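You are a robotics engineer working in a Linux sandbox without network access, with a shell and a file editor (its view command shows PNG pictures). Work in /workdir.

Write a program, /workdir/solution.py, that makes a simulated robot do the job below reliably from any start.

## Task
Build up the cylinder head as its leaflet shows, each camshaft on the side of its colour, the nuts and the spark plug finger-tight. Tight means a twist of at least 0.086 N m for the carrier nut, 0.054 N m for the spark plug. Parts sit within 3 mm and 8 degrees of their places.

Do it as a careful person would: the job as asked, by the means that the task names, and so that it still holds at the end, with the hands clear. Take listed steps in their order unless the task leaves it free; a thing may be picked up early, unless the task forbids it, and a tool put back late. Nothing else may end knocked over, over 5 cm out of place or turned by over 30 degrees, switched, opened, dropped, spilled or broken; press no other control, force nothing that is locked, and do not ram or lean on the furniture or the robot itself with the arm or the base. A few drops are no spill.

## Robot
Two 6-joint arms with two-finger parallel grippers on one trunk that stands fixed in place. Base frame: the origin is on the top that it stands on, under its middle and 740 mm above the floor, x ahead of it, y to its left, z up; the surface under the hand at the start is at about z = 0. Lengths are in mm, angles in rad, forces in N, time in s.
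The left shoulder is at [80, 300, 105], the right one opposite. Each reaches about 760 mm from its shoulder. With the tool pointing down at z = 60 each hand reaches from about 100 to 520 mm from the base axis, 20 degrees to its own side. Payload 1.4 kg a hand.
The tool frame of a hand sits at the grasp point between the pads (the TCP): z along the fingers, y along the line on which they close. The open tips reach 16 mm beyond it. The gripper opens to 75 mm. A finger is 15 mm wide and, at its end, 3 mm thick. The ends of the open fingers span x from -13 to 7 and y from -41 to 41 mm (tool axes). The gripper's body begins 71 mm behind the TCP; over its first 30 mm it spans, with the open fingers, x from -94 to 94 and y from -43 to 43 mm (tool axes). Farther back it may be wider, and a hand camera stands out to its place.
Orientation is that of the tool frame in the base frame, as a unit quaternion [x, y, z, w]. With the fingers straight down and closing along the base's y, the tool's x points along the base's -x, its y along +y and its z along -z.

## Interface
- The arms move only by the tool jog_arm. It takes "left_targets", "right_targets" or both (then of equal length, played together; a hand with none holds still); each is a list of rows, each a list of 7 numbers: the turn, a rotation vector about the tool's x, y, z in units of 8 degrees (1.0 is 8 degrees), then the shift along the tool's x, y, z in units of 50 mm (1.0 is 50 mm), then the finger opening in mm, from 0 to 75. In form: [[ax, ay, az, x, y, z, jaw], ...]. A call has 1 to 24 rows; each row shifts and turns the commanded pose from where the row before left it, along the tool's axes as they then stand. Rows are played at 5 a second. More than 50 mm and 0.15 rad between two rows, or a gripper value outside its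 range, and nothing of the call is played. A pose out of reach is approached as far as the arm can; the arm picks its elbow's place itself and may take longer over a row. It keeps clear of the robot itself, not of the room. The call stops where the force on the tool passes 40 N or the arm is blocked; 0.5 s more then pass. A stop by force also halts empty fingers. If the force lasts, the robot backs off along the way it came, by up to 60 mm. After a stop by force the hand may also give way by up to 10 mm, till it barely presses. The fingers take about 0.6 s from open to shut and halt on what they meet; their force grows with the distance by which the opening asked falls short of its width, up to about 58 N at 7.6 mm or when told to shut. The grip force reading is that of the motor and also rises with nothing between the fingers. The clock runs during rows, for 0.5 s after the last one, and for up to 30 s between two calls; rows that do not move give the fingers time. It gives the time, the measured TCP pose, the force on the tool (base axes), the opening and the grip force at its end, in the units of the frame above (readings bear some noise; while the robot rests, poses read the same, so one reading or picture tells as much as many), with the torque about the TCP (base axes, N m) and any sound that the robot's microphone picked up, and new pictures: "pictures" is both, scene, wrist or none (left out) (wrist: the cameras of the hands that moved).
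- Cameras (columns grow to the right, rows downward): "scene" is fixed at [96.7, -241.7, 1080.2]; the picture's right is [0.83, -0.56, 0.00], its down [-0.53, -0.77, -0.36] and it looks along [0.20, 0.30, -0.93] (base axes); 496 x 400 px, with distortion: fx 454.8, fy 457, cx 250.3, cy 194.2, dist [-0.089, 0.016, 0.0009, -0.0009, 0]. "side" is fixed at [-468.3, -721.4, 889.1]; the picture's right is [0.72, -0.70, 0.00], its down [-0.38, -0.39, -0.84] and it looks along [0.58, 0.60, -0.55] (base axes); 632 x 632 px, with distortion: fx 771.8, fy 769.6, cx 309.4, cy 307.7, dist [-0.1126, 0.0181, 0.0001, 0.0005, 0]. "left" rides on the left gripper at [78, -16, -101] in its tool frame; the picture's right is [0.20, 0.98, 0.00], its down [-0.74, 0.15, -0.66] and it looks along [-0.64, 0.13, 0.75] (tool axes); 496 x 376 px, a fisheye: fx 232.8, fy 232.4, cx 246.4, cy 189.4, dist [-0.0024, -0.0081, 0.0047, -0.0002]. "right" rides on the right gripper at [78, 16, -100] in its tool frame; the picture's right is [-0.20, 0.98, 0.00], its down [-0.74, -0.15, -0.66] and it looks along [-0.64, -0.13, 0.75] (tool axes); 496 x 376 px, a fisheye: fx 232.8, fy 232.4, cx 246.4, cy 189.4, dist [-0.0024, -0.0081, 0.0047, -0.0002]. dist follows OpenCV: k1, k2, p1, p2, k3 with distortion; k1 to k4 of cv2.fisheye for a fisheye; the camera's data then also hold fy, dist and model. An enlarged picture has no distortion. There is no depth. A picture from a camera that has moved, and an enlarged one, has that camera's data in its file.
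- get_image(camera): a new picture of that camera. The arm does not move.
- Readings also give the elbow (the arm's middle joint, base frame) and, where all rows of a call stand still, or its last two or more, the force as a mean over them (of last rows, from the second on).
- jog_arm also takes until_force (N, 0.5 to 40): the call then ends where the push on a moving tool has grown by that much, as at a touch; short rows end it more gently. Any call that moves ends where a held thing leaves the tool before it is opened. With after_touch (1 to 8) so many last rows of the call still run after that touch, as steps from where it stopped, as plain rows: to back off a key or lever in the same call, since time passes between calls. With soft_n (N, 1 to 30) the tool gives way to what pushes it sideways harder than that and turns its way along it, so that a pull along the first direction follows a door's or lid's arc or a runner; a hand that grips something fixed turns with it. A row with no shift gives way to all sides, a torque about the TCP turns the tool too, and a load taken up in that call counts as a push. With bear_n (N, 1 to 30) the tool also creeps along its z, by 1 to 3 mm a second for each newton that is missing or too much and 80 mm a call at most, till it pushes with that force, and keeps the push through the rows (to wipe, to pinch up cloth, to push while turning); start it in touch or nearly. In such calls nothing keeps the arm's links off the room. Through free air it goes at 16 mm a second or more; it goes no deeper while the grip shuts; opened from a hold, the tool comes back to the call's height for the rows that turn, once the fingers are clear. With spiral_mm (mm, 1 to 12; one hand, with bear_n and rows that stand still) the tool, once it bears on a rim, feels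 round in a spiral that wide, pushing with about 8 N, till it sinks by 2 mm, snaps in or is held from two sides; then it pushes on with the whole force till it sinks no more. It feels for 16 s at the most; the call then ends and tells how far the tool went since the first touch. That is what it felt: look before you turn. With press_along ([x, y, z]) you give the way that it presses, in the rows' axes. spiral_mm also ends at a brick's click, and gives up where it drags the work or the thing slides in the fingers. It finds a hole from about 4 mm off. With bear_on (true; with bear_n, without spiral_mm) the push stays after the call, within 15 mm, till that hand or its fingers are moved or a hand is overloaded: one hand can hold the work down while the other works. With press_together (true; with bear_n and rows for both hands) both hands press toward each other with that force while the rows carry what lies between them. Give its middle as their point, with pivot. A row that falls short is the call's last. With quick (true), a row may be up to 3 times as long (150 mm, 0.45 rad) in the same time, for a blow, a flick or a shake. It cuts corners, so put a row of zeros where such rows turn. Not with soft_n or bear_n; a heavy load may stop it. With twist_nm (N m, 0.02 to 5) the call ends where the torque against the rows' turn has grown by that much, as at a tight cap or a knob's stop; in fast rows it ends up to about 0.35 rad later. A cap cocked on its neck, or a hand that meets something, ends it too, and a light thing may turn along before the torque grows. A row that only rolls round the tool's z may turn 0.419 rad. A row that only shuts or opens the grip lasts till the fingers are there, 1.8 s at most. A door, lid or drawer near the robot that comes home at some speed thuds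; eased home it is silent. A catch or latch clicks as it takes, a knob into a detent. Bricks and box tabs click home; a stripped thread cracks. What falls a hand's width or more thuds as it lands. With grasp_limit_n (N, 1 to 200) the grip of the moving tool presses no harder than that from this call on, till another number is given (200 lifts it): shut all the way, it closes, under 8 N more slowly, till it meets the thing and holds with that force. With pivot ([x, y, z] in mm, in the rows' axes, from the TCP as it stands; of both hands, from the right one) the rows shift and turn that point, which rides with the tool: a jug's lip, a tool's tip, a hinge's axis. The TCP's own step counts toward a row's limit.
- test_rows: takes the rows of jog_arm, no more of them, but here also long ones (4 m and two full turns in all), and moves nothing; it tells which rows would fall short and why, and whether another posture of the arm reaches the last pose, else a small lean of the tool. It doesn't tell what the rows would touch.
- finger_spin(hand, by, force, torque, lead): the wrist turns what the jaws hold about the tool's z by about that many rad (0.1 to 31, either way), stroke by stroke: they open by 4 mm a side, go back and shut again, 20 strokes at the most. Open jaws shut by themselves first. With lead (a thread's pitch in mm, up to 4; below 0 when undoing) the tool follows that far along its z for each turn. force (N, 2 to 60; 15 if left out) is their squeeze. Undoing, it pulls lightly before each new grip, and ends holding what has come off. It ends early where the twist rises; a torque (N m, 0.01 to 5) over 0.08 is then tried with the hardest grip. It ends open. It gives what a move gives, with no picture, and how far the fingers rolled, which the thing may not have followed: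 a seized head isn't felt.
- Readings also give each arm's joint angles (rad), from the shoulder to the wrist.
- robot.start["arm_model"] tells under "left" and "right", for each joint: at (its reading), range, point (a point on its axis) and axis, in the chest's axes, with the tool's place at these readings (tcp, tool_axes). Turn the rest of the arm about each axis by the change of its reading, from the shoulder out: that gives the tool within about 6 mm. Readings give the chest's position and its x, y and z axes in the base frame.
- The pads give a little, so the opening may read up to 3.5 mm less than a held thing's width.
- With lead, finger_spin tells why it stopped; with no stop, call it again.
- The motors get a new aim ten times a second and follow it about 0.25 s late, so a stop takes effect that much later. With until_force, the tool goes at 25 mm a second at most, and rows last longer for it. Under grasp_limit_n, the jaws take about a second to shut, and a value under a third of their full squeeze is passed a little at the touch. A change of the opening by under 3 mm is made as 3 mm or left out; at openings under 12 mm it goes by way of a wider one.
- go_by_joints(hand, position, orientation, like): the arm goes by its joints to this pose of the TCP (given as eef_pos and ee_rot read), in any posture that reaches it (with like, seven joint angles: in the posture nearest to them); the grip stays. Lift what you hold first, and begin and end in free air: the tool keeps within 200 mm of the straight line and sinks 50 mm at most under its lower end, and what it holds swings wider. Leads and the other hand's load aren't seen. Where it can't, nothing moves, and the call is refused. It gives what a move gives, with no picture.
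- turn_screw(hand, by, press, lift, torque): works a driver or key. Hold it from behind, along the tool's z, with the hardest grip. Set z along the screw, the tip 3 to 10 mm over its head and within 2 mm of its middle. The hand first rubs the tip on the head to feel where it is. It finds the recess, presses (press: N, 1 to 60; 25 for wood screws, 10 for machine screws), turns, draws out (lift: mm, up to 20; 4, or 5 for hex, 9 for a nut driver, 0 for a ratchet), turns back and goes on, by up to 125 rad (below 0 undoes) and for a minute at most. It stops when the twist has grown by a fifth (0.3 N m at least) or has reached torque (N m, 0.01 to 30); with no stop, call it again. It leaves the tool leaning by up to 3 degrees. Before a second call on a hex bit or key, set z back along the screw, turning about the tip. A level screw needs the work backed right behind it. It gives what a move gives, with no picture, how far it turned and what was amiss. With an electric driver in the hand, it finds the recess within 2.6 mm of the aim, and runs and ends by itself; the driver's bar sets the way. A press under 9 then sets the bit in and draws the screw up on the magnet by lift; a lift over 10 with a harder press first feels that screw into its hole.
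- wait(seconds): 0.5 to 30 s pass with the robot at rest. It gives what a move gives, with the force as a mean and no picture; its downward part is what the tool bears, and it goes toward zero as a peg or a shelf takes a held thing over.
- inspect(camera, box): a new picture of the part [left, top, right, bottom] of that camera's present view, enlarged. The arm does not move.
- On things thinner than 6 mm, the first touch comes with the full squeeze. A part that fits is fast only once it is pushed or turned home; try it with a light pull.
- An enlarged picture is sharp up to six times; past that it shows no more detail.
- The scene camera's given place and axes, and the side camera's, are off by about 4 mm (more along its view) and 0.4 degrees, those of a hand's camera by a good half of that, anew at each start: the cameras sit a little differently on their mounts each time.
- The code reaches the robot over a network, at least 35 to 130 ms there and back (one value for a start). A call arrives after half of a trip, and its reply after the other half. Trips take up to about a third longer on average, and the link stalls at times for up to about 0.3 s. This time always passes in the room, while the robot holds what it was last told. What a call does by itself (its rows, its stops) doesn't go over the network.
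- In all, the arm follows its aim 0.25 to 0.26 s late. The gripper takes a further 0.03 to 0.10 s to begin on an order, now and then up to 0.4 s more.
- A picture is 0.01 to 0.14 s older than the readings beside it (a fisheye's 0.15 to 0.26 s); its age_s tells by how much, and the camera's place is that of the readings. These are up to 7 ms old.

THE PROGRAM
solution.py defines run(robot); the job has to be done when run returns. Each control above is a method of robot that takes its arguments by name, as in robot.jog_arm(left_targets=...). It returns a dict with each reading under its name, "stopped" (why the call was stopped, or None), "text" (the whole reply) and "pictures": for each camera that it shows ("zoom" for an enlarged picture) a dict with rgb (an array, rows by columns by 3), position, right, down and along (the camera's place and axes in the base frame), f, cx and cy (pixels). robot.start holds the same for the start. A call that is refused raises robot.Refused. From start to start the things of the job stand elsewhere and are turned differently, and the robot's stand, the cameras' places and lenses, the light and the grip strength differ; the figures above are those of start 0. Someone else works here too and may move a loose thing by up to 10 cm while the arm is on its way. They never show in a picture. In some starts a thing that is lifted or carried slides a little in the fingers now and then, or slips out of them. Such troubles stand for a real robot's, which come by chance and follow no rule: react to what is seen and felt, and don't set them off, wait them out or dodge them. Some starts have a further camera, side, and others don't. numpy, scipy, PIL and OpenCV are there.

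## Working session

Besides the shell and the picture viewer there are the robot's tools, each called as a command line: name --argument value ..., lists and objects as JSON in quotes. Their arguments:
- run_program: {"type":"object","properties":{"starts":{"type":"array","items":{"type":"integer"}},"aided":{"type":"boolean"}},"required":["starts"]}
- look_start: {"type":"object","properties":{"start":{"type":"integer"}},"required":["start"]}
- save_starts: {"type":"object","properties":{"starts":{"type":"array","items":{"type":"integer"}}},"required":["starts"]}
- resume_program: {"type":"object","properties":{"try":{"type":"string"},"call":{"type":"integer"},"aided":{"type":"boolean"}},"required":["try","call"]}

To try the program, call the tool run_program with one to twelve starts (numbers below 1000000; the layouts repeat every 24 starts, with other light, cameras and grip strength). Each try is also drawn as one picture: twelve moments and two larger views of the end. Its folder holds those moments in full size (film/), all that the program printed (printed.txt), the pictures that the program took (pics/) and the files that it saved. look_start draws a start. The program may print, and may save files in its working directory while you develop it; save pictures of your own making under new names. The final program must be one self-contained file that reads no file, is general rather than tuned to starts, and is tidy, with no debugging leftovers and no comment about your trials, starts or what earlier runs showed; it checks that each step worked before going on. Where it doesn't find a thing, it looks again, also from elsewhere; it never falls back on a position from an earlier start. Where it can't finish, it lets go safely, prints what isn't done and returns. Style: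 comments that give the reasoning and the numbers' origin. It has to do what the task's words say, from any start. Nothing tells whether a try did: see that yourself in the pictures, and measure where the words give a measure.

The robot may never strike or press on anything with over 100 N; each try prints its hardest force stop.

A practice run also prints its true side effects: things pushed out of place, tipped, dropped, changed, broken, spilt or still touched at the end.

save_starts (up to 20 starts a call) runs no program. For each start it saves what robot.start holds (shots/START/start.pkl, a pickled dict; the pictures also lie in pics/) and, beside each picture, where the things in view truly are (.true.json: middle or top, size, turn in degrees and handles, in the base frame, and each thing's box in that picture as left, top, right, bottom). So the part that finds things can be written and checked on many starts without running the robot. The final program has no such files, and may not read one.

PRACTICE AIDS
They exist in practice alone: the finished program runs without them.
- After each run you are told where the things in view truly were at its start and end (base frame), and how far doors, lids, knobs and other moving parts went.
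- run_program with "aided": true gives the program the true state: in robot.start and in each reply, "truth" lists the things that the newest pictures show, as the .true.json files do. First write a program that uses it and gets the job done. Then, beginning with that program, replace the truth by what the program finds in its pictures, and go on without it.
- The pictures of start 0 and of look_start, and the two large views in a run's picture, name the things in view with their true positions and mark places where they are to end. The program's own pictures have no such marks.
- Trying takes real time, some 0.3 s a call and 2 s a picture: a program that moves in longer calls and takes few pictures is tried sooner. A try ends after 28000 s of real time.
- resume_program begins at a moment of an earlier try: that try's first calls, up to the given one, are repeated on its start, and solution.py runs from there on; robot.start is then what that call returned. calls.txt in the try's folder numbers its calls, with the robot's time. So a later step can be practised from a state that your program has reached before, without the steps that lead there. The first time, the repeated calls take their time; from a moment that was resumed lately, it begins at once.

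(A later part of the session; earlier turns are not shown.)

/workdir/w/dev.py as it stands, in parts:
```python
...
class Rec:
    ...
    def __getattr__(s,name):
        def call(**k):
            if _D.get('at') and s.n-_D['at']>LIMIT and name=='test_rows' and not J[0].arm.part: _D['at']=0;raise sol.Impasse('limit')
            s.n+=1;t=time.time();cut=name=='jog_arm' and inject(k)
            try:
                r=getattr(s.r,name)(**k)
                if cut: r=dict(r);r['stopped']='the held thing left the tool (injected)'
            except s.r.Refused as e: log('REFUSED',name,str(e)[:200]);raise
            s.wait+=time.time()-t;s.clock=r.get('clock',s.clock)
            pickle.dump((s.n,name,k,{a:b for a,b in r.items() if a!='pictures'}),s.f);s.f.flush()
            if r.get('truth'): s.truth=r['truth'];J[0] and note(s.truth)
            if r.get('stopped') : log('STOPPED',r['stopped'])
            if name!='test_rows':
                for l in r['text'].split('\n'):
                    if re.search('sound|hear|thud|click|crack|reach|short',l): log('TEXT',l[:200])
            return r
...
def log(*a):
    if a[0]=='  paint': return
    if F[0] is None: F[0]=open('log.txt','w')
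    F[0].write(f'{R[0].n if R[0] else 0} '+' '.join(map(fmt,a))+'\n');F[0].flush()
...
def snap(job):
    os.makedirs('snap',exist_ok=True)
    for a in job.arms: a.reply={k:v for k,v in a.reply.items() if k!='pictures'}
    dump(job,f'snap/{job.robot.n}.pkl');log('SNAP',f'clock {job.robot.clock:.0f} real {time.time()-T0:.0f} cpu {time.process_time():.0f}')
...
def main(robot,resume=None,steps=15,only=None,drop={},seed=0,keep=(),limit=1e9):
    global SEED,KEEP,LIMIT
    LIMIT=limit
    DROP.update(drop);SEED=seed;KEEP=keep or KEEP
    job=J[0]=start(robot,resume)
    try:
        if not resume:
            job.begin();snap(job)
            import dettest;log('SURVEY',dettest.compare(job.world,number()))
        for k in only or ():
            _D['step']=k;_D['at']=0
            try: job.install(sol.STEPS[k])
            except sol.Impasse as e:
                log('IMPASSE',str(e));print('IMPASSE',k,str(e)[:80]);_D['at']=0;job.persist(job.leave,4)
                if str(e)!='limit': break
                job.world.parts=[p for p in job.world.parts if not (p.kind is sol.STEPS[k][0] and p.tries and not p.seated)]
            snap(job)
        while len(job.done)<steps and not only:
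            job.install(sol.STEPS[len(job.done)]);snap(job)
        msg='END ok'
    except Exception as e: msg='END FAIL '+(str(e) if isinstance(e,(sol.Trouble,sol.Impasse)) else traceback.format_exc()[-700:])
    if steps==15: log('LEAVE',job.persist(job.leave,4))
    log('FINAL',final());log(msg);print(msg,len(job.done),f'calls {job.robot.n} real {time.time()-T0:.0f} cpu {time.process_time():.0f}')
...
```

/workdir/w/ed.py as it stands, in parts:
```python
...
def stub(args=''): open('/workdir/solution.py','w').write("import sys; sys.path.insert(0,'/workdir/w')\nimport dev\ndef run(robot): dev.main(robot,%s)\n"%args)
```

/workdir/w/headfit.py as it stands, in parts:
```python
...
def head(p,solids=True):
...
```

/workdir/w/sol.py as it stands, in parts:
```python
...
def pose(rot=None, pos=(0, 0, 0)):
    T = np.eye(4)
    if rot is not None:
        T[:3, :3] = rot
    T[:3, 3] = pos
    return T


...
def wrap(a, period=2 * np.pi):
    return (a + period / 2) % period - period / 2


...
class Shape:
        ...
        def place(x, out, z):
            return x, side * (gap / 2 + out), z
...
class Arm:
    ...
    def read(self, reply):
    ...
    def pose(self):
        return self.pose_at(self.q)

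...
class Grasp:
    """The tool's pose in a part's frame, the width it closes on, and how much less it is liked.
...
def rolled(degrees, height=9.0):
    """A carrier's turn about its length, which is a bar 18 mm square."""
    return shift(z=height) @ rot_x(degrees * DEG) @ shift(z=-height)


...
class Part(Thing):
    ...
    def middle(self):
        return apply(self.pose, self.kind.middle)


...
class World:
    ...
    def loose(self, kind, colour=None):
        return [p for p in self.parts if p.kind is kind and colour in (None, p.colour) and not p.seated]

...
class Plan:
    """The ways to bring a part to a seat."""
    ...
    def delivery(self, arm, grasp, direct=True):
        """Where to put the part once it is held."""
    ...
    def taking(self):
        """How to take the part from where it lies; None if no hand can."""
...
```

```bash
cd /workdir; cat src/65_world.py src/75_closeup.py; cat w/P; cat w/dropsum.sh; cat w/summ.sh
```

```text
class World:
    """What is known of the bench: the head, and the parts, loose or seated."""

    def __init__(self, bench, arms):
        self.bench, self.head, self.parts = bench, bench.head, []
        self.trunk = Shape(8.0)                   # the arms' feet, and the mast, which leans back
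        self.trunk.prism(np.eye(4), 56, 0, 60)
        self.trunk.prism(rot_y(-11 * DEG), 40, 0, 500)
        for arm in arms:
            self.trunk.prism(shift(*arm.base[:2]), 44, 0, 150)
        # Places where a part may lie, and how likely each is to hold one that has not been seen.
        places = grid(np.arange(-300, 321, 20), np.arange(-360, 321, 20), PLATE_TOP + 1).reshape(-1, 3)
        places = apply(self.head, places[HEAD.distance(places) > 0.5])
        places = places[bench.free(places, -8) & (self.trunk.distance(places) > 5) & (places[:, 0] > 20)]
        top = apply(self.head, grid(np.arange(-60, 61, 20), np.arange(-60, 61, 20), STUD_TOP + 7)).reshape(-1, 3)
        self.places, self.chances = np.vstack([places, top]), np.r_[np.ones(len(places)), np.zeros(len(top))]
        self.lost = []                            # parts that were struck off, of kinds that are still lacking
        self.failures = []                        # poses of a tool at which a step went wrong

    def space(self, without=None):
        things = [Thing(HEAD, self.head), Thing(self.trunk, np.eye(4))] + [p for p in self.parts if p is not without]
        return Space(things, self.bench.blocks)

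    def screens(self, without=None):
        fixed = self.bench.fittings + [(self.trunk, np.eye(4)), (HEAD, self.head)]
        return fixed + [(p.shape, p.pose) for p in self.parts if p is not without]

    def landmark(self, bare):
        """The shape that tells where the head is, and what may hide it.

        The carriers cover most of the head's top, so they count as part of it; but they have half a
        millimetre of play, so for an aim it is taken bare.
        """
        shape, screens = HEAD, self.bench.fittings + [(self.trunk, np.eye(4))]
        for part in self.parts:
            if part.kind is CARRIER and part.seated and not bare:
                shape = shape.joined(CARRIER.outline, inv(self.head) @ part.pose)
            else:
                screens.append((part.shape, part.pose))
        return shape, screens

    def loose(self, kind, colour=None):
        return [p for p in self.parts if p.kind is kind and colour in (None, p.colour) and not p.seated]

    def lacks(self, kind, colour=None):
        known = [p.colour for p in self.parts if p.kind is kind]
        return len(known) < kind.count and not (kind is CAMSHAFT and colour in known)

    def on_head(self, points):
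        local = apply(inv(self.head), points)
        return (np.abs(local[..., :2]).max(axis=-1) < PLATE_HALF) & (local[..., 2] > DECK_TOP)

    def lose(self, part):
        """Strike off a part that is not where it was thought. Pushed or dropped, it has seldom gone far."""
        # The plug is only found by its stand, which may have been moved with it.
        self.parts = [p for p in self.parts if p is not part and not (part.kind is PLUG and p.kind is STAND)]
        if not self.lost:
            self.chances = 0.05 * (self.places[:, 2] < DECK_TOP)
        near = np.exp(-0.5 * (norm(self.places[:, :2] - part.middle[:2]) / 90) ** 2)
        near *= self.places[:, 2] < part.middle[2] + DECK_TOP
        # A place where it was sought in vain before counts for less each time.
        self.chances = np.maximum(self.chances, near * 0.5 ** sum(norm(p.middle - part.middle) < 40 for p in self.lost))
        self.lost.append(part)

    def fits_in(self, part):
        """Whether a part that was just seen stands clear of all that is known, and so is not one of them."""
        return all((other.seated or other.shape.distance(apply(inv(other.pose), part.middle[None]))[0] > 3)
                   and (other.kind is not part.kind or norm(other.middle - part.middle) > 14) for other in self.parts)

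    def guesses(self, view, masked, kind):
        """Lists of poses at which to try for a part in a view, given its masked copies."""
        lost = [p for p in self.lost if p.kind is kind]
        high = any(p.middle[2] > DECK_TOP for p in lost)      # it may have fallen onto the head
        if high:
            yield [lost[0].pose] + [self.head @ seat for other, _, seat in STEPS if other is kind]
        if kind is PLUG:
            # From above it is just some rings; but it can only stand in one of the stand's bosses.
            # A stand that is partly hidden may have been placed a boss too far.
            yield [stand.pose @ shift(x, 0, 11) for stand in self.loose(STAND) for x in (0, -38, 38, -76, 76)]
            return
        if kind is CAMSHAFT:
            yield [rack.pose @ slot for rack in self.loose(RACK) for slot in RACK_SLOTS]
        rests = kind.rests + kind.falls * bool(lost)
        yield likely_poses(masked[int(kind.long)], kind, rests)
        if kind.long and high:
            yield likely_poses(view.masked(2, self.on_head, WALL_TOP + 12), kind,
                               [(shift(z=WALL_TOP - 8) @ T, period) for T, period in rests])

    def survey(self, views):
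        """Add the missing parts that some views show. Large things come first, for they hide small ones."""
        own = [view.screens for view in views]
        masked = {}
        for view, screens in zip(views, own):
            view.screens = screens + self.screens()
            masked[view] = [view.masked(shrink, lambda points: self.bench.free(points, -30)) for shrink in (1, 2)]
            seen = view.inside(view.project(self.places), 20) & view.unhidden(self.places)
            # At under 1.5 pixels to the millimetre, small parts are more and more often overlooked.
            self.chances[seen] *= np.interp(view.scale(self.places[seen]), (0.5, 1.5), (0.9, 0.15))
        for kind in filter(self.lacks, KINDS):
            found = []
            for view, screens in zip(views, own):
                view.screens = screens + self.screens()
                for guesses in self.guesses(view, masked[view], kind):
                    found += sweep(view, kind, guesses, self.bench, kind.long and any(p.kind is kind for p in self.lost))
            for part in sorted(found, key=lambda p: -p.merit):
                if self.lacks(kind, part.colour) and self.fits_in(part):
                    self.parts.append(part)
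                    log(" found", kind.name, part.colour or "", part.middle.round(), part.merit)  # DEV
                elif self.fits_in(part): log(" spare", kind.name, part.colour or "", part.middle.round(), part.merit)  # DEV
            self.rest_camshafts()

    def rest_camshafts(self):
        """From afar a camshaft's height hardly shows; one that seems to lie in the rest's V-blocks does."""
        for part, rack, slot in itertools.product(self.loose(CAMSHAFT), self.loose(RACK), RACK_SLOTS):
            T = rack.pose @ slot
            if not part.tries and norm((T - part.pose)[:2, 3]) < 25 and T[:3, 1] @ part.pose[:3, 1] > 0.97:
                part.pose = T

    def discount(self, places):
        """Places that were tried for count for less, even if they were not seen, so that the search moves on."""
        self.chances[norm(self.places[:, None] - places).min(axis=1) < 1] *= 0.6

    def likeliest(self):
        """The places round the one where a missing part most likely lies, and their chances."""
        near = norm(self.places[:, None] - self.places) < 95
        chosen = near[np.argmax(near @ self.chances)]
        return self.places[chosen], self.chances[chosen]


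# ---------------------------------------------------------------------------
# Close looks at one part.
# ---------------------------------------------------------------------------
def camshaft_roll(T):
    """How far a camshaft's noses are rolled away from straight up."""
    return math.atan2(-T[2, 0], T[2, 2])


def best_of(view, shape, poses, covariance, reaches, count):
    """Of a row of poses, fit those that a view bears out better than their neighbours; the best (support, pose)."""
    scores = np.array([view.support(shape, T, 0.55)[0] for T in poses])
    tops = np.flatnonzero((scores >= np.roll(scores, 1)) & (scores >= np.roll(scores, -1)))
    fits = [fit([view], shape, poses[k], covariance(poses[k]), reaches)[0] for k in tops[np.argsort(-scores[tops])[:count]]]
    log("   best", [(round(camshaft_roll(P) / DEG), round(view.support(shape, P)[0], 2)) for P in fits]) if count > 4 else 0  # DEV
    return max(((view.support(shape, T)[0], T) for T in fits), key=lambda f: f[0])


def leanings(T, kind, turns, tips, rises):
    """A pose turned about the vertical, tipped along its length and raised, in all ways (degrees, mm)."""
    length = T[:3, int(kind is CAMSHAFT)]
    frame = shift(*apply(T, kind.middle)) @ rot_z(math.atan2(length[1], length[0]))
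    return [shift(z=rise) @ frame @ rot_z(turn * DEG) @ rot_y(tip * DEG) @ inv(frame) @ T
            for turn, tip, rise in itertools.product(turns, tips, rises)]


def locate(view, kind, T, reach, askew, on_head):
    """A part within reach of where it is thought to lie, turned any way: its support and pose."""
    height = 5.0 if askew and reach > 6 else 2.0
    tilt = 0.05 if askew or on_head and kind is not NUT else 0.005
    # A round part shows no turn; a nut's is sought in steps, a long part's is known to a few degrees.
    turn = 0.2 if kind is NUT else 0.05 if kind.long else 1e-3

    def covariance(P):
        roll = np.diag([0, 0, 0, 0, 0.2 ** 2 * (kind is CAMSHAFT), 0])
        return lying_doubt(P, kind, 4, height, tilt, turn) + roll

    def best(guesses, reach, keep):
        if kind is not CAMSHAFT:
            return search(view, kind.shape, guesses, reach, covariance, kind.middle, keep=keep)[0][:2]
        axes = search(view, CAMSHAFT_ANY_ROLL, guesses, reach, covariance, kind.middle, keep=keep)[:keep // 4]
        return max((best_of(view, kind.shape, [axis @ rot_y(a * DEG) for a in range(0, 360, 2)], covariance,
                            (1.5, 1, 0.6, 0.4, 0.3), 10) for _, axis, _ in axes), key=lambda found: found[0])

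    first = kind.long and reach > 6
    if kind is NUT:
        guesses = [T @ rot_z(a * DEG) for a in range(-24, 25, 12)]
    else:
        guesses = leanings(T, kind, (0, -3, 3)[:1 + 2 * first], (0, -4.5)[:1 + (first and kind is CAMSHAFT)], [0])
    found = best(guesses, reach, 4)
    if found[0] < min(kind.least + 0.2, 0.72):
        # The hand may be farther off in height than is usual, and a long part may lean on something.
        guesses = (leanings(T, kind, (-10, -5, 0, 5, 10), (-14, -7, 0, 7, 14), (-4, 10)) if first
                   else [shift(z=z) @ P for P in guesses for z in (-6, 6)])
        if first and kind is CARRIER and askew:
            guesses += [P @ rolled(face) for P in guesses for face in (90, -90)]
        other = best(guesses, reach + 4, 12 if first else 4)
        found = other if other[0] > found[0] + 0.05 else found
    if kind is CARRIER and askew:                 # it looks much the same on any of its faces
        poses = [found[1] @ rolled(face) for face in (90, 180, -90)]
        poses = [fit([view], kind.shape, P, covariance(P), (2, 1.5, 1, 0.6, 0.4, 0.3))[0] for P in poses]
        log("   faces", found[0], [round(view.support(kind.shape, P)[0], 2) for P in poses])  # DEV
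        found = max([found] + [(view.support(kind.shape, P)[0], P) for P in poses], key=lambda f: f[0])
    return found


def locate_held(arm):
    """The held part's support, its pose in the tool frame, and the support of the pose that it had.

    Between flat pads it can only slide along them and tip about the line on which they close.
    A picture hardly tells how far off it is, so a slide straight down is believed most readily.
    """
    kind, tool = arm.part.kind, arm.pose
    expected, across = tool @ arm.hold, tool[:3, 1]
    view = arm.look(apply(expected, kind.middle), kind.radius + 10)
    view.screens = view.screens[:1]
    down = unit(across * across[2] - EZ)
    pads = pose(np.c_[np.cross(across, down), across, down], apply(tool, (0, 0, 10)))
    own = np.diag([0, 0, 0, 0, 0.01 * (kind is CAMSHAFT), 0.01 * (kind is NUT)])
    # A lobe's nose may be on either side of the middle, and a long part shows its slant well.
    aside, slant = (1.0, 0.02) if kind.long else (0.3, 0.005)

    def covariance(sideways, tip):
        return lambda T: doubt(T, [sideways, aside, 3, slant, tip, slant], pads) + own

    slid = [shift(*down * length) @ expected for length in np.arange(-5, 10, 0.5)]
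    support, T = best_of(view, kind.shape, slid, covariance(0.6, 0.015), (1.5, 1.0)[:2 * kind.long] + (0.8, 0.6, 0.4, 0.3), 4)
    tipped = [pads @ rot_y(a * DEG) @ inv(pads) @ expected for a in (0, -5, 5)]
    other = search(view, kind.shape, tipped, 9, covariance(2, 0.06), kind.middle, False, 6)[0]
    log("   loose", support, other[0], to_step(inv(T) @ other[1]) * [1, 1, 1, 57, 57, 57])  # DEV
    if other[0] > support + 0.08:
        support, T = other[:2]
    if kind is CAMSHAFT:                          # the jaws may have squeezed it round
        other = best_of(view, kind.shape, [T @ rot_y(a * DEG) for a in range(-40, 41, 2)], covariance(0.6, 0.015),
                        (1.5, 1, 0.6, 0.4, 0.3), 4)
        log("   rolled", support, other[0], to_step(inv(T) @ other[1])[4] / DEG)  # DEV
        if other[0] > support + 0.04:
            support, T = other
    show(view, [(kind.shape, T)], f"held {support:.2f}", kind.name, expected, tool)  # DEV
    return support, inv(tool) @ T, view.support(kind.shape, expected)[0]


def offset(part, seat):
    """A part's shift from a seat, in the seat's axes, and its angle to it."""
    rel = inv(seat) @ part.pose
    if part.kind.long:
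        return rel[:3, 3], min(norm(to_step(rel @ turn)[3:]) for turn in part.kind.turns)
    return rel[:3, 3], angle_between(rel[:3, 2], EZ)
#!/bin/bash
# run a python snippet from stdin with sol's names, and snap(run,n) to load a job offline
cd /workdir/w; { cat <<'X'
import dev,sys,pickle,os,time,glob,sol
from sol import *
class Rb:
    class Refused(Exception): pass
    def test_rows(s,**k): return {'text':'every row'}
def snap(run,n):
    r=Rb();r.start=pickle.load(open(f'/workdir/runs/{run}/start.pkl','rb'));r.n=0;r.truth=None;dev.R[0]=r
    job=dev.load(f'/workdir/runs/{run}/snap/{n}.pkl',r)[0];dev.J[0]=job;return job
sol.stuck=lambda *a:None
sol.log=lambda *a:None
sol.show=lambda *a:None
X
cat; } > /workdir/w/_p.py; python _p.py "$@"
#!/bin/bash
for d in "$@"; do echo -n "$(basename $d | cut -c10-): "; awk '/INJECT/{printf "\n   DROP@%s ",$1} /STEP/{printf "%s@%s ",$3,$1} / fetch /{printf "f "} / look /{printf "L"} / found cam| found carr/{printf "F "} /TROUBLE/&&!/was stopped/{n=$1;$1="";$2="";if($0!=p)printf "[%s%s] ",n,substr($0,1,36);else printf "+";p=$0} /STOPPED/&&!/inject/{printf "REAL-STOP@%s ",$1} /deliver \[/{printf "(relay %s) ",$NF} /deliver seat/{printf "seat "} /IMPASSE/{printf "IMPASSE"} END{print ""}' $d/log.txt; done
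#!/bin/bash
# brief account of runs: calls at each step, troubles
for d in "$@"; do echo -n "$(basename $d): "; awk '/SURVEY/{$1="";printf "%s; ",substr($0,1,80)} /STEP/{printf "%s@%s ",$3,$1} /TROUBLE|STOPPED|TEXT|REFUSED|cal failed/{n=$1;$1="";$2="";if($0!=p)printf "[%s%s] ",n,substr($0,1,44);else printf "+";p=$0} /deliver \[/{printf "(relay) "} /FINAL|END/{$1="";printf "%s",substr($0,1,90)} END{print ""}' $d/log.txt; done
```

```bash
cd /workdir; cat src/60_survey.py; ls runs/040_start12/snap runs/040_start13/snap
```

```text
# ---------------------------------------------------------------------------
# Finding things.
# ---------------------------------------------------------------------------
HEAD = head_shape()
# The head is bolted to its bench, so the bench's fittings are given in the head's frame: its
# top, the mat of the gearbox kit beside it, and the foot of that kit's leaflet.
BENCH_LOW, BENCH_HIGH = np.array([-400, -460]), np.array([330, 315])
MAT = (-158, -900), (128, -313)
OTHER_LEAFLET = shift(201, -640), 265


def leaflet_shape(half_width):
    """An A3 card that leans back by 30 degrees on its prop. Origin under the middle of its lower edge."""
    s = Shape(8.0)
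    s.line(*[(x, y, z) for x, y, z in ((0, -210, 2), (0, 210, 2), (148.5, 210, 259), (148.5, -210, 259), (0, -210, 2))])
    s.solids.append(Solid([(x, y, z) for y in (-half_width, half_width) for x, z in ((0, 0), (156, 270), (165, 0))]))
    return s


class Bench:
    """The free part of the bench top, and what stands round it."""

    def __init__(self, head, leaflet):
        self.head = head
        # A leaflet that was not made out is taken to fill all the room that there is for it.
        self.leaflets = [(leaflet, 216) if leaflet is not None else (head @ shift(195, 22), 280),
                         (head @ OTHER_LEAFLET[0], OTHER_LEAFLET[1])]
        mat = Shape(10.0)
        for inset, top in ((0, 13), (14, 36), (100, 55)):     # the mat's rim, and the parts laid out on it
            mat.box((*np.add(MAT[0], inset), 0), (*np.subtract(MAT[1], inset), top))
        mat.box((-60, -640, 0), (60, -480, 200))  # the gearbox shaft that stands on it
        self.fittings = [(mat, head)] + [(leaflet_shape(half), T) for T, half in self.leaflets]
        self.blocks = [Solid(apply(T, solid.corners)) for shape, T in self.fittings for solid in shape.solids]

    def free(self, points, margin=0.0):
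        """Whether points are over the free bench top or the head's plate, at least margin inside."""
        xy = apply(inv(self.head), points)[..., :2]
        free = np.minimum(xy - BENCH_LOW, BENCH_HIGH - xy).min(axis=-1) > margin
        taken = [(self.head, *MAT), (self.head, (-68, -60), (68, 60))]
        for T, low, high in taken + [(T, (4, -half + 10), (165, half - 10)) for T, half in self.leaflets]:
            xy = apply(inv(T), points)[..., :2]
            free &= np.maximum(low - xy, xy - high).max(axis=-1) > margin
        return free


class FixedCamera:
    def __init__(self, robot, name):
        self.robot, self.name = robot, name
        self.camera = camera_pose(robot.start["pictures"][name])

    def look(self, point, radius):
        picture = enlarge(self.robot, self.name, self.camera, point, radius)
        return picture and View(picture, self.camera)


def grid(xs, ys, z=0.0):
    return np.stack([*np.meshgrid(xs, ys, indexing="ij"), np.full((len(xs), len(ys)), z)], axis=-1)


def blueness(rgb):
    """From -1 for pure red to 1 for pure blue; the 30 quiets the grain in the dark."""
    rgb = np.asarray(rgb, float)
    return (rgb[..., 2] - rgb[..., 0]) / (rgb[..., 2] + rgb[..., 0] + 30)


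def redness(rgb):
    """Red against green, for the wood has nearly as little blue in it as red paint has."""
    rgb = np.asarray(rgb, float)
    return (rgb[..., 0] - rgb[..., 1]) / (rgb[..., 0] + rgb[..., 1] + 30)


def yellowness(rgb):
    rgb = np.asarray(rgb, float)
    return (rgb[..., 1] - rgb[..., 2]) / (rgb[..., 1] + rgb[..., 2] + 30)


# Where a part is coloured, and for each colour its measure and the least that this has to be.
PAINT = {CAMSHAFT: ([(x, y, z) for y, radius in ((-3, 5), (3, 5), (73, 19)) for x, z in polygon(radius, 12)],
                    (("blue", blueness, 0.12), ("red", redness, 0.22))),
         DOWEL: ([(x, y, z) for z in (6, 12, 18) for x, y in polygon(2.5, 6)], (("brass", yellowness, 0.2),))}


def colour_of(view, kind, T):
    """The colour that a part has in a view, if it is one that its kind comes in."""
    marks, colours = PAINT[kind]
    marks = apply(T, marks)
    marks = marks[view.inside(view.project(marks))]
    for colour, measure, least in colours:
        if len(marks): log("  paint", kind.name, T[:3, 3].round(), colour, np.percentile(view.colours(marks, measure), 60))  # DEV
        if len(marks) and (view.colours(marks, measure) > least).mean() > 0.4:
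            return colour
    return None


def blue_places(eye):
    """Where within the arms' reach a camera sees something like the head's blue base plate."""
    picture = eye.robot.get_image(camera=eye.name)["pictures"][eye.name]
    points = grid(np.arange(100, 701, 5), np.arange(-750, 751, 5), PLATE_TOP)
    pixels = raw_pixels(picture, apply(inv(eye.camera), points)).astype(np.float32)
    blue = np.clip(blueness(cv2.remap(picture["rgb"], pixels, None, cv2.INTER_LINEAR)) - 0.15, 0, 0.15)
    # Only the plate's border shows: between squares of about 195 and 115 mm.
    score = cv2.boxFilter(blue, -1, (39, 39), normalize=False) - cv2.boxFilter(blue, -1, (23, 23), normalize=False)
    middle = np.array(score.shape) // 2
    return [points[tuple(middle + offset[::-1])]
            for value, offset in peaks(cv2.GaussianBlur(score, (0, 0), 3).astype(np.float32), 3, 20) if value > 1]


def label_balance(view, head):
    """Above 0 where the label on the head's +x side is the bluer one."""
    return sum(a * view.colours(apply(head, grid(a * np.arange(61, 70, 2), np.arange(-22, 23, 4), DECK_TOP)),
                                blueness).mean() for a in SIGNS)


def spot_head(eye):
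    """The head's pose as one camera sees it, or None."""
    for place in blue_places(eye):
        view = eye.look(place + (0, 0, 50), 190)
        if view is None:
            continue
        guesses = [shift(*place[:2]) @ rot_z(a * DEG) for a in range(-88, 92, 4)]
        support, head, _ = search(view, HEAD, guesses, 70, lambda T: doubt(T, [15, 15, 0.1, 0.002, 0.002, 0.06]),
                                  HEAD_MIDDLE)[0]
        log("head", eye.name, support, head[:2, 3], heading(head) / DEG, label_balance(view, head))  # DEV
        if support > 0.45:
            return head if label_balance(view, head) > 0 else head @ rot_z(np.pi)
    return None


def spot_leaflet(eye, head):
    """The pose of the head's leaflet, which stands somewhere behind it, or None."""
    view = eye.look(apply(head, (275, 30, 130)), 330)
    if view is None:
        return None
    guesses = [head @ shift(205, y) @ rot_z(a * DEG) for y in (0, 80) for a in range(-6, 7, 3)]
    support, T, _ = search(view, leaflet_shape(200), guesses, 70,
                           lambda T: doubt(T, [15, 15, 0.1, 0.002, 0.002, 0.05]), (70, 0, 130))[0]
    show(view, [(leaflet_shape(200), T)], "leaflet")  # DEV
    log("leaflet", view.support(leaflet_shape(200), T, 2.0), (inv(head) @ T)[:3, 3], heading(T) / DEG)  # DEV
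    return T if view.support(leaflet_shape(200), T, 2.0)[0] > 0.5 else None


def tiles(eye, points, radius):
    """Middles of as few enlarged pictures of this radius as show all of some points that are in view."""
    lens = eye.robot.start["pictures"][eye.name]
    points = points[in_sight(eye.robot, eye.name, eye.camera, points, 4)]
    local = apply(inv(eye.camera), points)
    pixels = raw_pixels(lens, local)
    # The pictures overlap, so that a thing on a border is whole in one of them.
    spans = 0.85 * radius * lens["f"] / norm(local)
    covers = np.abs(pixels[:, None] - pixels).max(axis=2, initial=0) < spans[:, None]
    left, middles = np.ones(len(points), bool), []
    while left.any():
        # Points that few pictures can show count for more, or they would be left for pictures of their own.
        best = np.argmax(covers[:, left] @ (1.0 / covers[:, left].sum(axis=0)) ** 2)
        middles.append(points[best])
        left &= ~covers[best]
    return middles


def lying_doubt(T, kind, sideways, height, tilt, turn):
    """Covariance of a part that lies somewhere, turning about its middle."""
    return doubt(T, [sideways, sideways, height, tilt, tilt, turn], shift(*apply(T, kind.middle)))


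def likely_poses(view, kind, rests):
    """Poses at which a part, lying in one of some ways, fits a masked view best, the best first."""
    found = []
    # Within about 5 degrees of a line of sight a thing looks the same, so a template is slid no farther.
    cells = np.ceil(view.size / view.f / (0.3 if kind.long else 0.18)).astype(int)
    span = view.size / cells
    for cell in itertools.product(*map(range, cells)):
        pixel = (np.array(cell) + 0.5) * span
        (x0, y0), (x1, y1) = (pixel - span / 2).astype(int), (pixel + span / 2).astype(int)
        if view.mask[y0:y1, x0:x1].mean() < 0.03:
            continue
        scale = view.scale(view.on_plane(pixel, rests[0][0][2, 3]))
        spread = int(np.clip(round(scale * (3.0 if kind.long else 0.8)), 1, 3))
        guesses = []
        for T, period in rests:
            headings = np.linspace(0, period, 1 + int(period * kind.radius * scale / (3 * spread)), endpoint=False)
            place = shift(*view.on_plane(pixel, apply(T, kind.middle)[2])[:2])
            guesses += [place @ rot_z(a) @ T for a in headings]
        scores = np.array([view.slide(kind.outline, T, int(span.max() / 2) + 2, spread) for T in guesses])
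        for value, offset in peaks(scores.max(axis=0), 4, int(6 * scale) + 1):
            x, y = offset + scores.shape[1] // 2
            T = guesses[np.argmax(scores[:, y, x])]
            middle = apply(T, kind.middle)
            if value > 0.15:
                found.append((value, shift(*(view.on_plane(pixel + offset, middle[2]) - middle)) @ T))
    return [T for _, T in sorted(found, key=lambda f: -f[0])]


def sweep(view, kind, guesses, bench, fallen):
    """The parts of a kind that a view shows at or near some poses. A fallen one may lean on something."""
    eye, parts, tried = view.camera[:3, 3], [], []
    for T in guesses:
        middle = apply(T, kind.middle)
        nearer, on_table = (eye - middle) * PLATE_TOP / (eye - middle)[2], middle[2] < DECK_TOP
        if (on_table and not kind.long and kind is not PLUG
                and np.abs(apply(inv(bench.head), middle + nearer)[:2]).max() < PLATE_HALF):
            T, middle = shift(*nearer) @ T, middle + nearer         # it stands on the head's plate
        if len(tried) > 2 * kind.count + 3:
            break
        # What is made of the edges of a larger thing lies behind or inside that thing.
        if (any(norm(middle - other) < 6 for other in tried)
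                or on_table and not (bench.free(middle) and (kind.long or view.unhidden(middle[None])[0]))):
            continue
        tried.append(middle)
        loose = (6.0, 0.08) if kind is CAMSHAFT or fallen else (0.1, 0.002)
        T, _ = fit([view], kind.outline, T, lying_doubt(T, kind, 4, *loose, 0.15),
                   (5, 4, 3, 2, 1.5, 1) if kind.long else (1.5, 1, 0.7))
        support, count = view.support(kind.outline, T, 0.6)
        share = count / len(kind.outline.edges(apply(inv(T), eye))[0])
        if support > kind.least and share > 0.55:
            parts.append(Part(kind, T, support * share, colour_of(view, kind, T) if kind in PAINT else None, fallen))
    return [part for part in parts if part.colour or kind not in PAINT]
runs/040_start12/snap:
136.pkl
41.pkl
92.pkl

runs/040_start13/snap:
103.pkl
194.pkl
58.pkl
```

```bash
cd /workdir/w; ./E <<'EOF'
import re
s=open('dev.py').read()
s=s.replace("    if steps==15: log('LEAVE'","    _D['at']=0\n    if steps==15: log('LEAVE'")
open('dev.py','w').write(s)
EOF
./P <<'EOF'
job=snap('040_start12',41)
w=job.world
part=w.loose(CARRIER)[0]
seat=w.head@STEPS[9][2]
print(w.head[:3,3],part.middle)
base=part.pose.copy()
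for face in (0,90,-90,180):
    part.pose=base@rolled(face);part.askew=True
    t=time.time()
    for n in range(4):
        plan=Plan(w,job.arms,part,seat)
        st=plan.taking()
        if st is None: print(face,'none');break
        d=plan.delivery(st.arm,Grasp(st.grasp.closed.pose,18))
        roll=math.atan2(d.place[2,1],d.place[2,2])/DEG
        print(face,n,st.arm.name,CARRIER.grasps.index(st.grasp),round(st.total,1),'seat' if d.site is plan.goal else (d.place[:3,3].round(),round(roll)),round(time.time()-t,1))
        if d.site is plan.goal: break
        r=wrap(roll,90);part.pose=d.place@rolled(-r);part.pose[2,3]+=9-part.middle[2]
        print('   landed roll',round(math.atan2(part.pose[2,1],part.pose[2,2])/DEG))
EOF
```

```text
[362.2 377.7   0. ] [342.4 241.2   9. ]
0 0 left 1 2.8 seat 1.4
90 0 left 170 13.5 (array([198., 559.,   7.]), 30) 1.2
   landed roll 0
90 1 left 1 2.7 seat 1.4
-90 0 left 65 13.5 (array([343., 233.,   7.]), -30) 1.2
   landed roll 0
-90 1 left 1 2.7 seat 1.5
180 0 left 115 13.5 (array([195., 561.,  20.]), 120) 1.4
   landed roll 90
180 1 left 170 13.4 (array([198., 559.,   7.]), 30) 2.0
   landed roll 0
180 2 left 1 2.7 seat 2.3
```

```bash
cd /workdir/w; ./E <<'EOF'
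stub("only=(9,10),drop={'carrier':(25,400)},keep=('find','part'),limit=140,seed=1")
EOF
cat ../solution.py
```

```text
import sys; sys.path.insert(0,'/workdir/w')
import dev
def run(robot): dev.main(robot,only=(9,10),drop={'carrier':(25,400)},keep=('find','part'),limit=140,seed=1)
```

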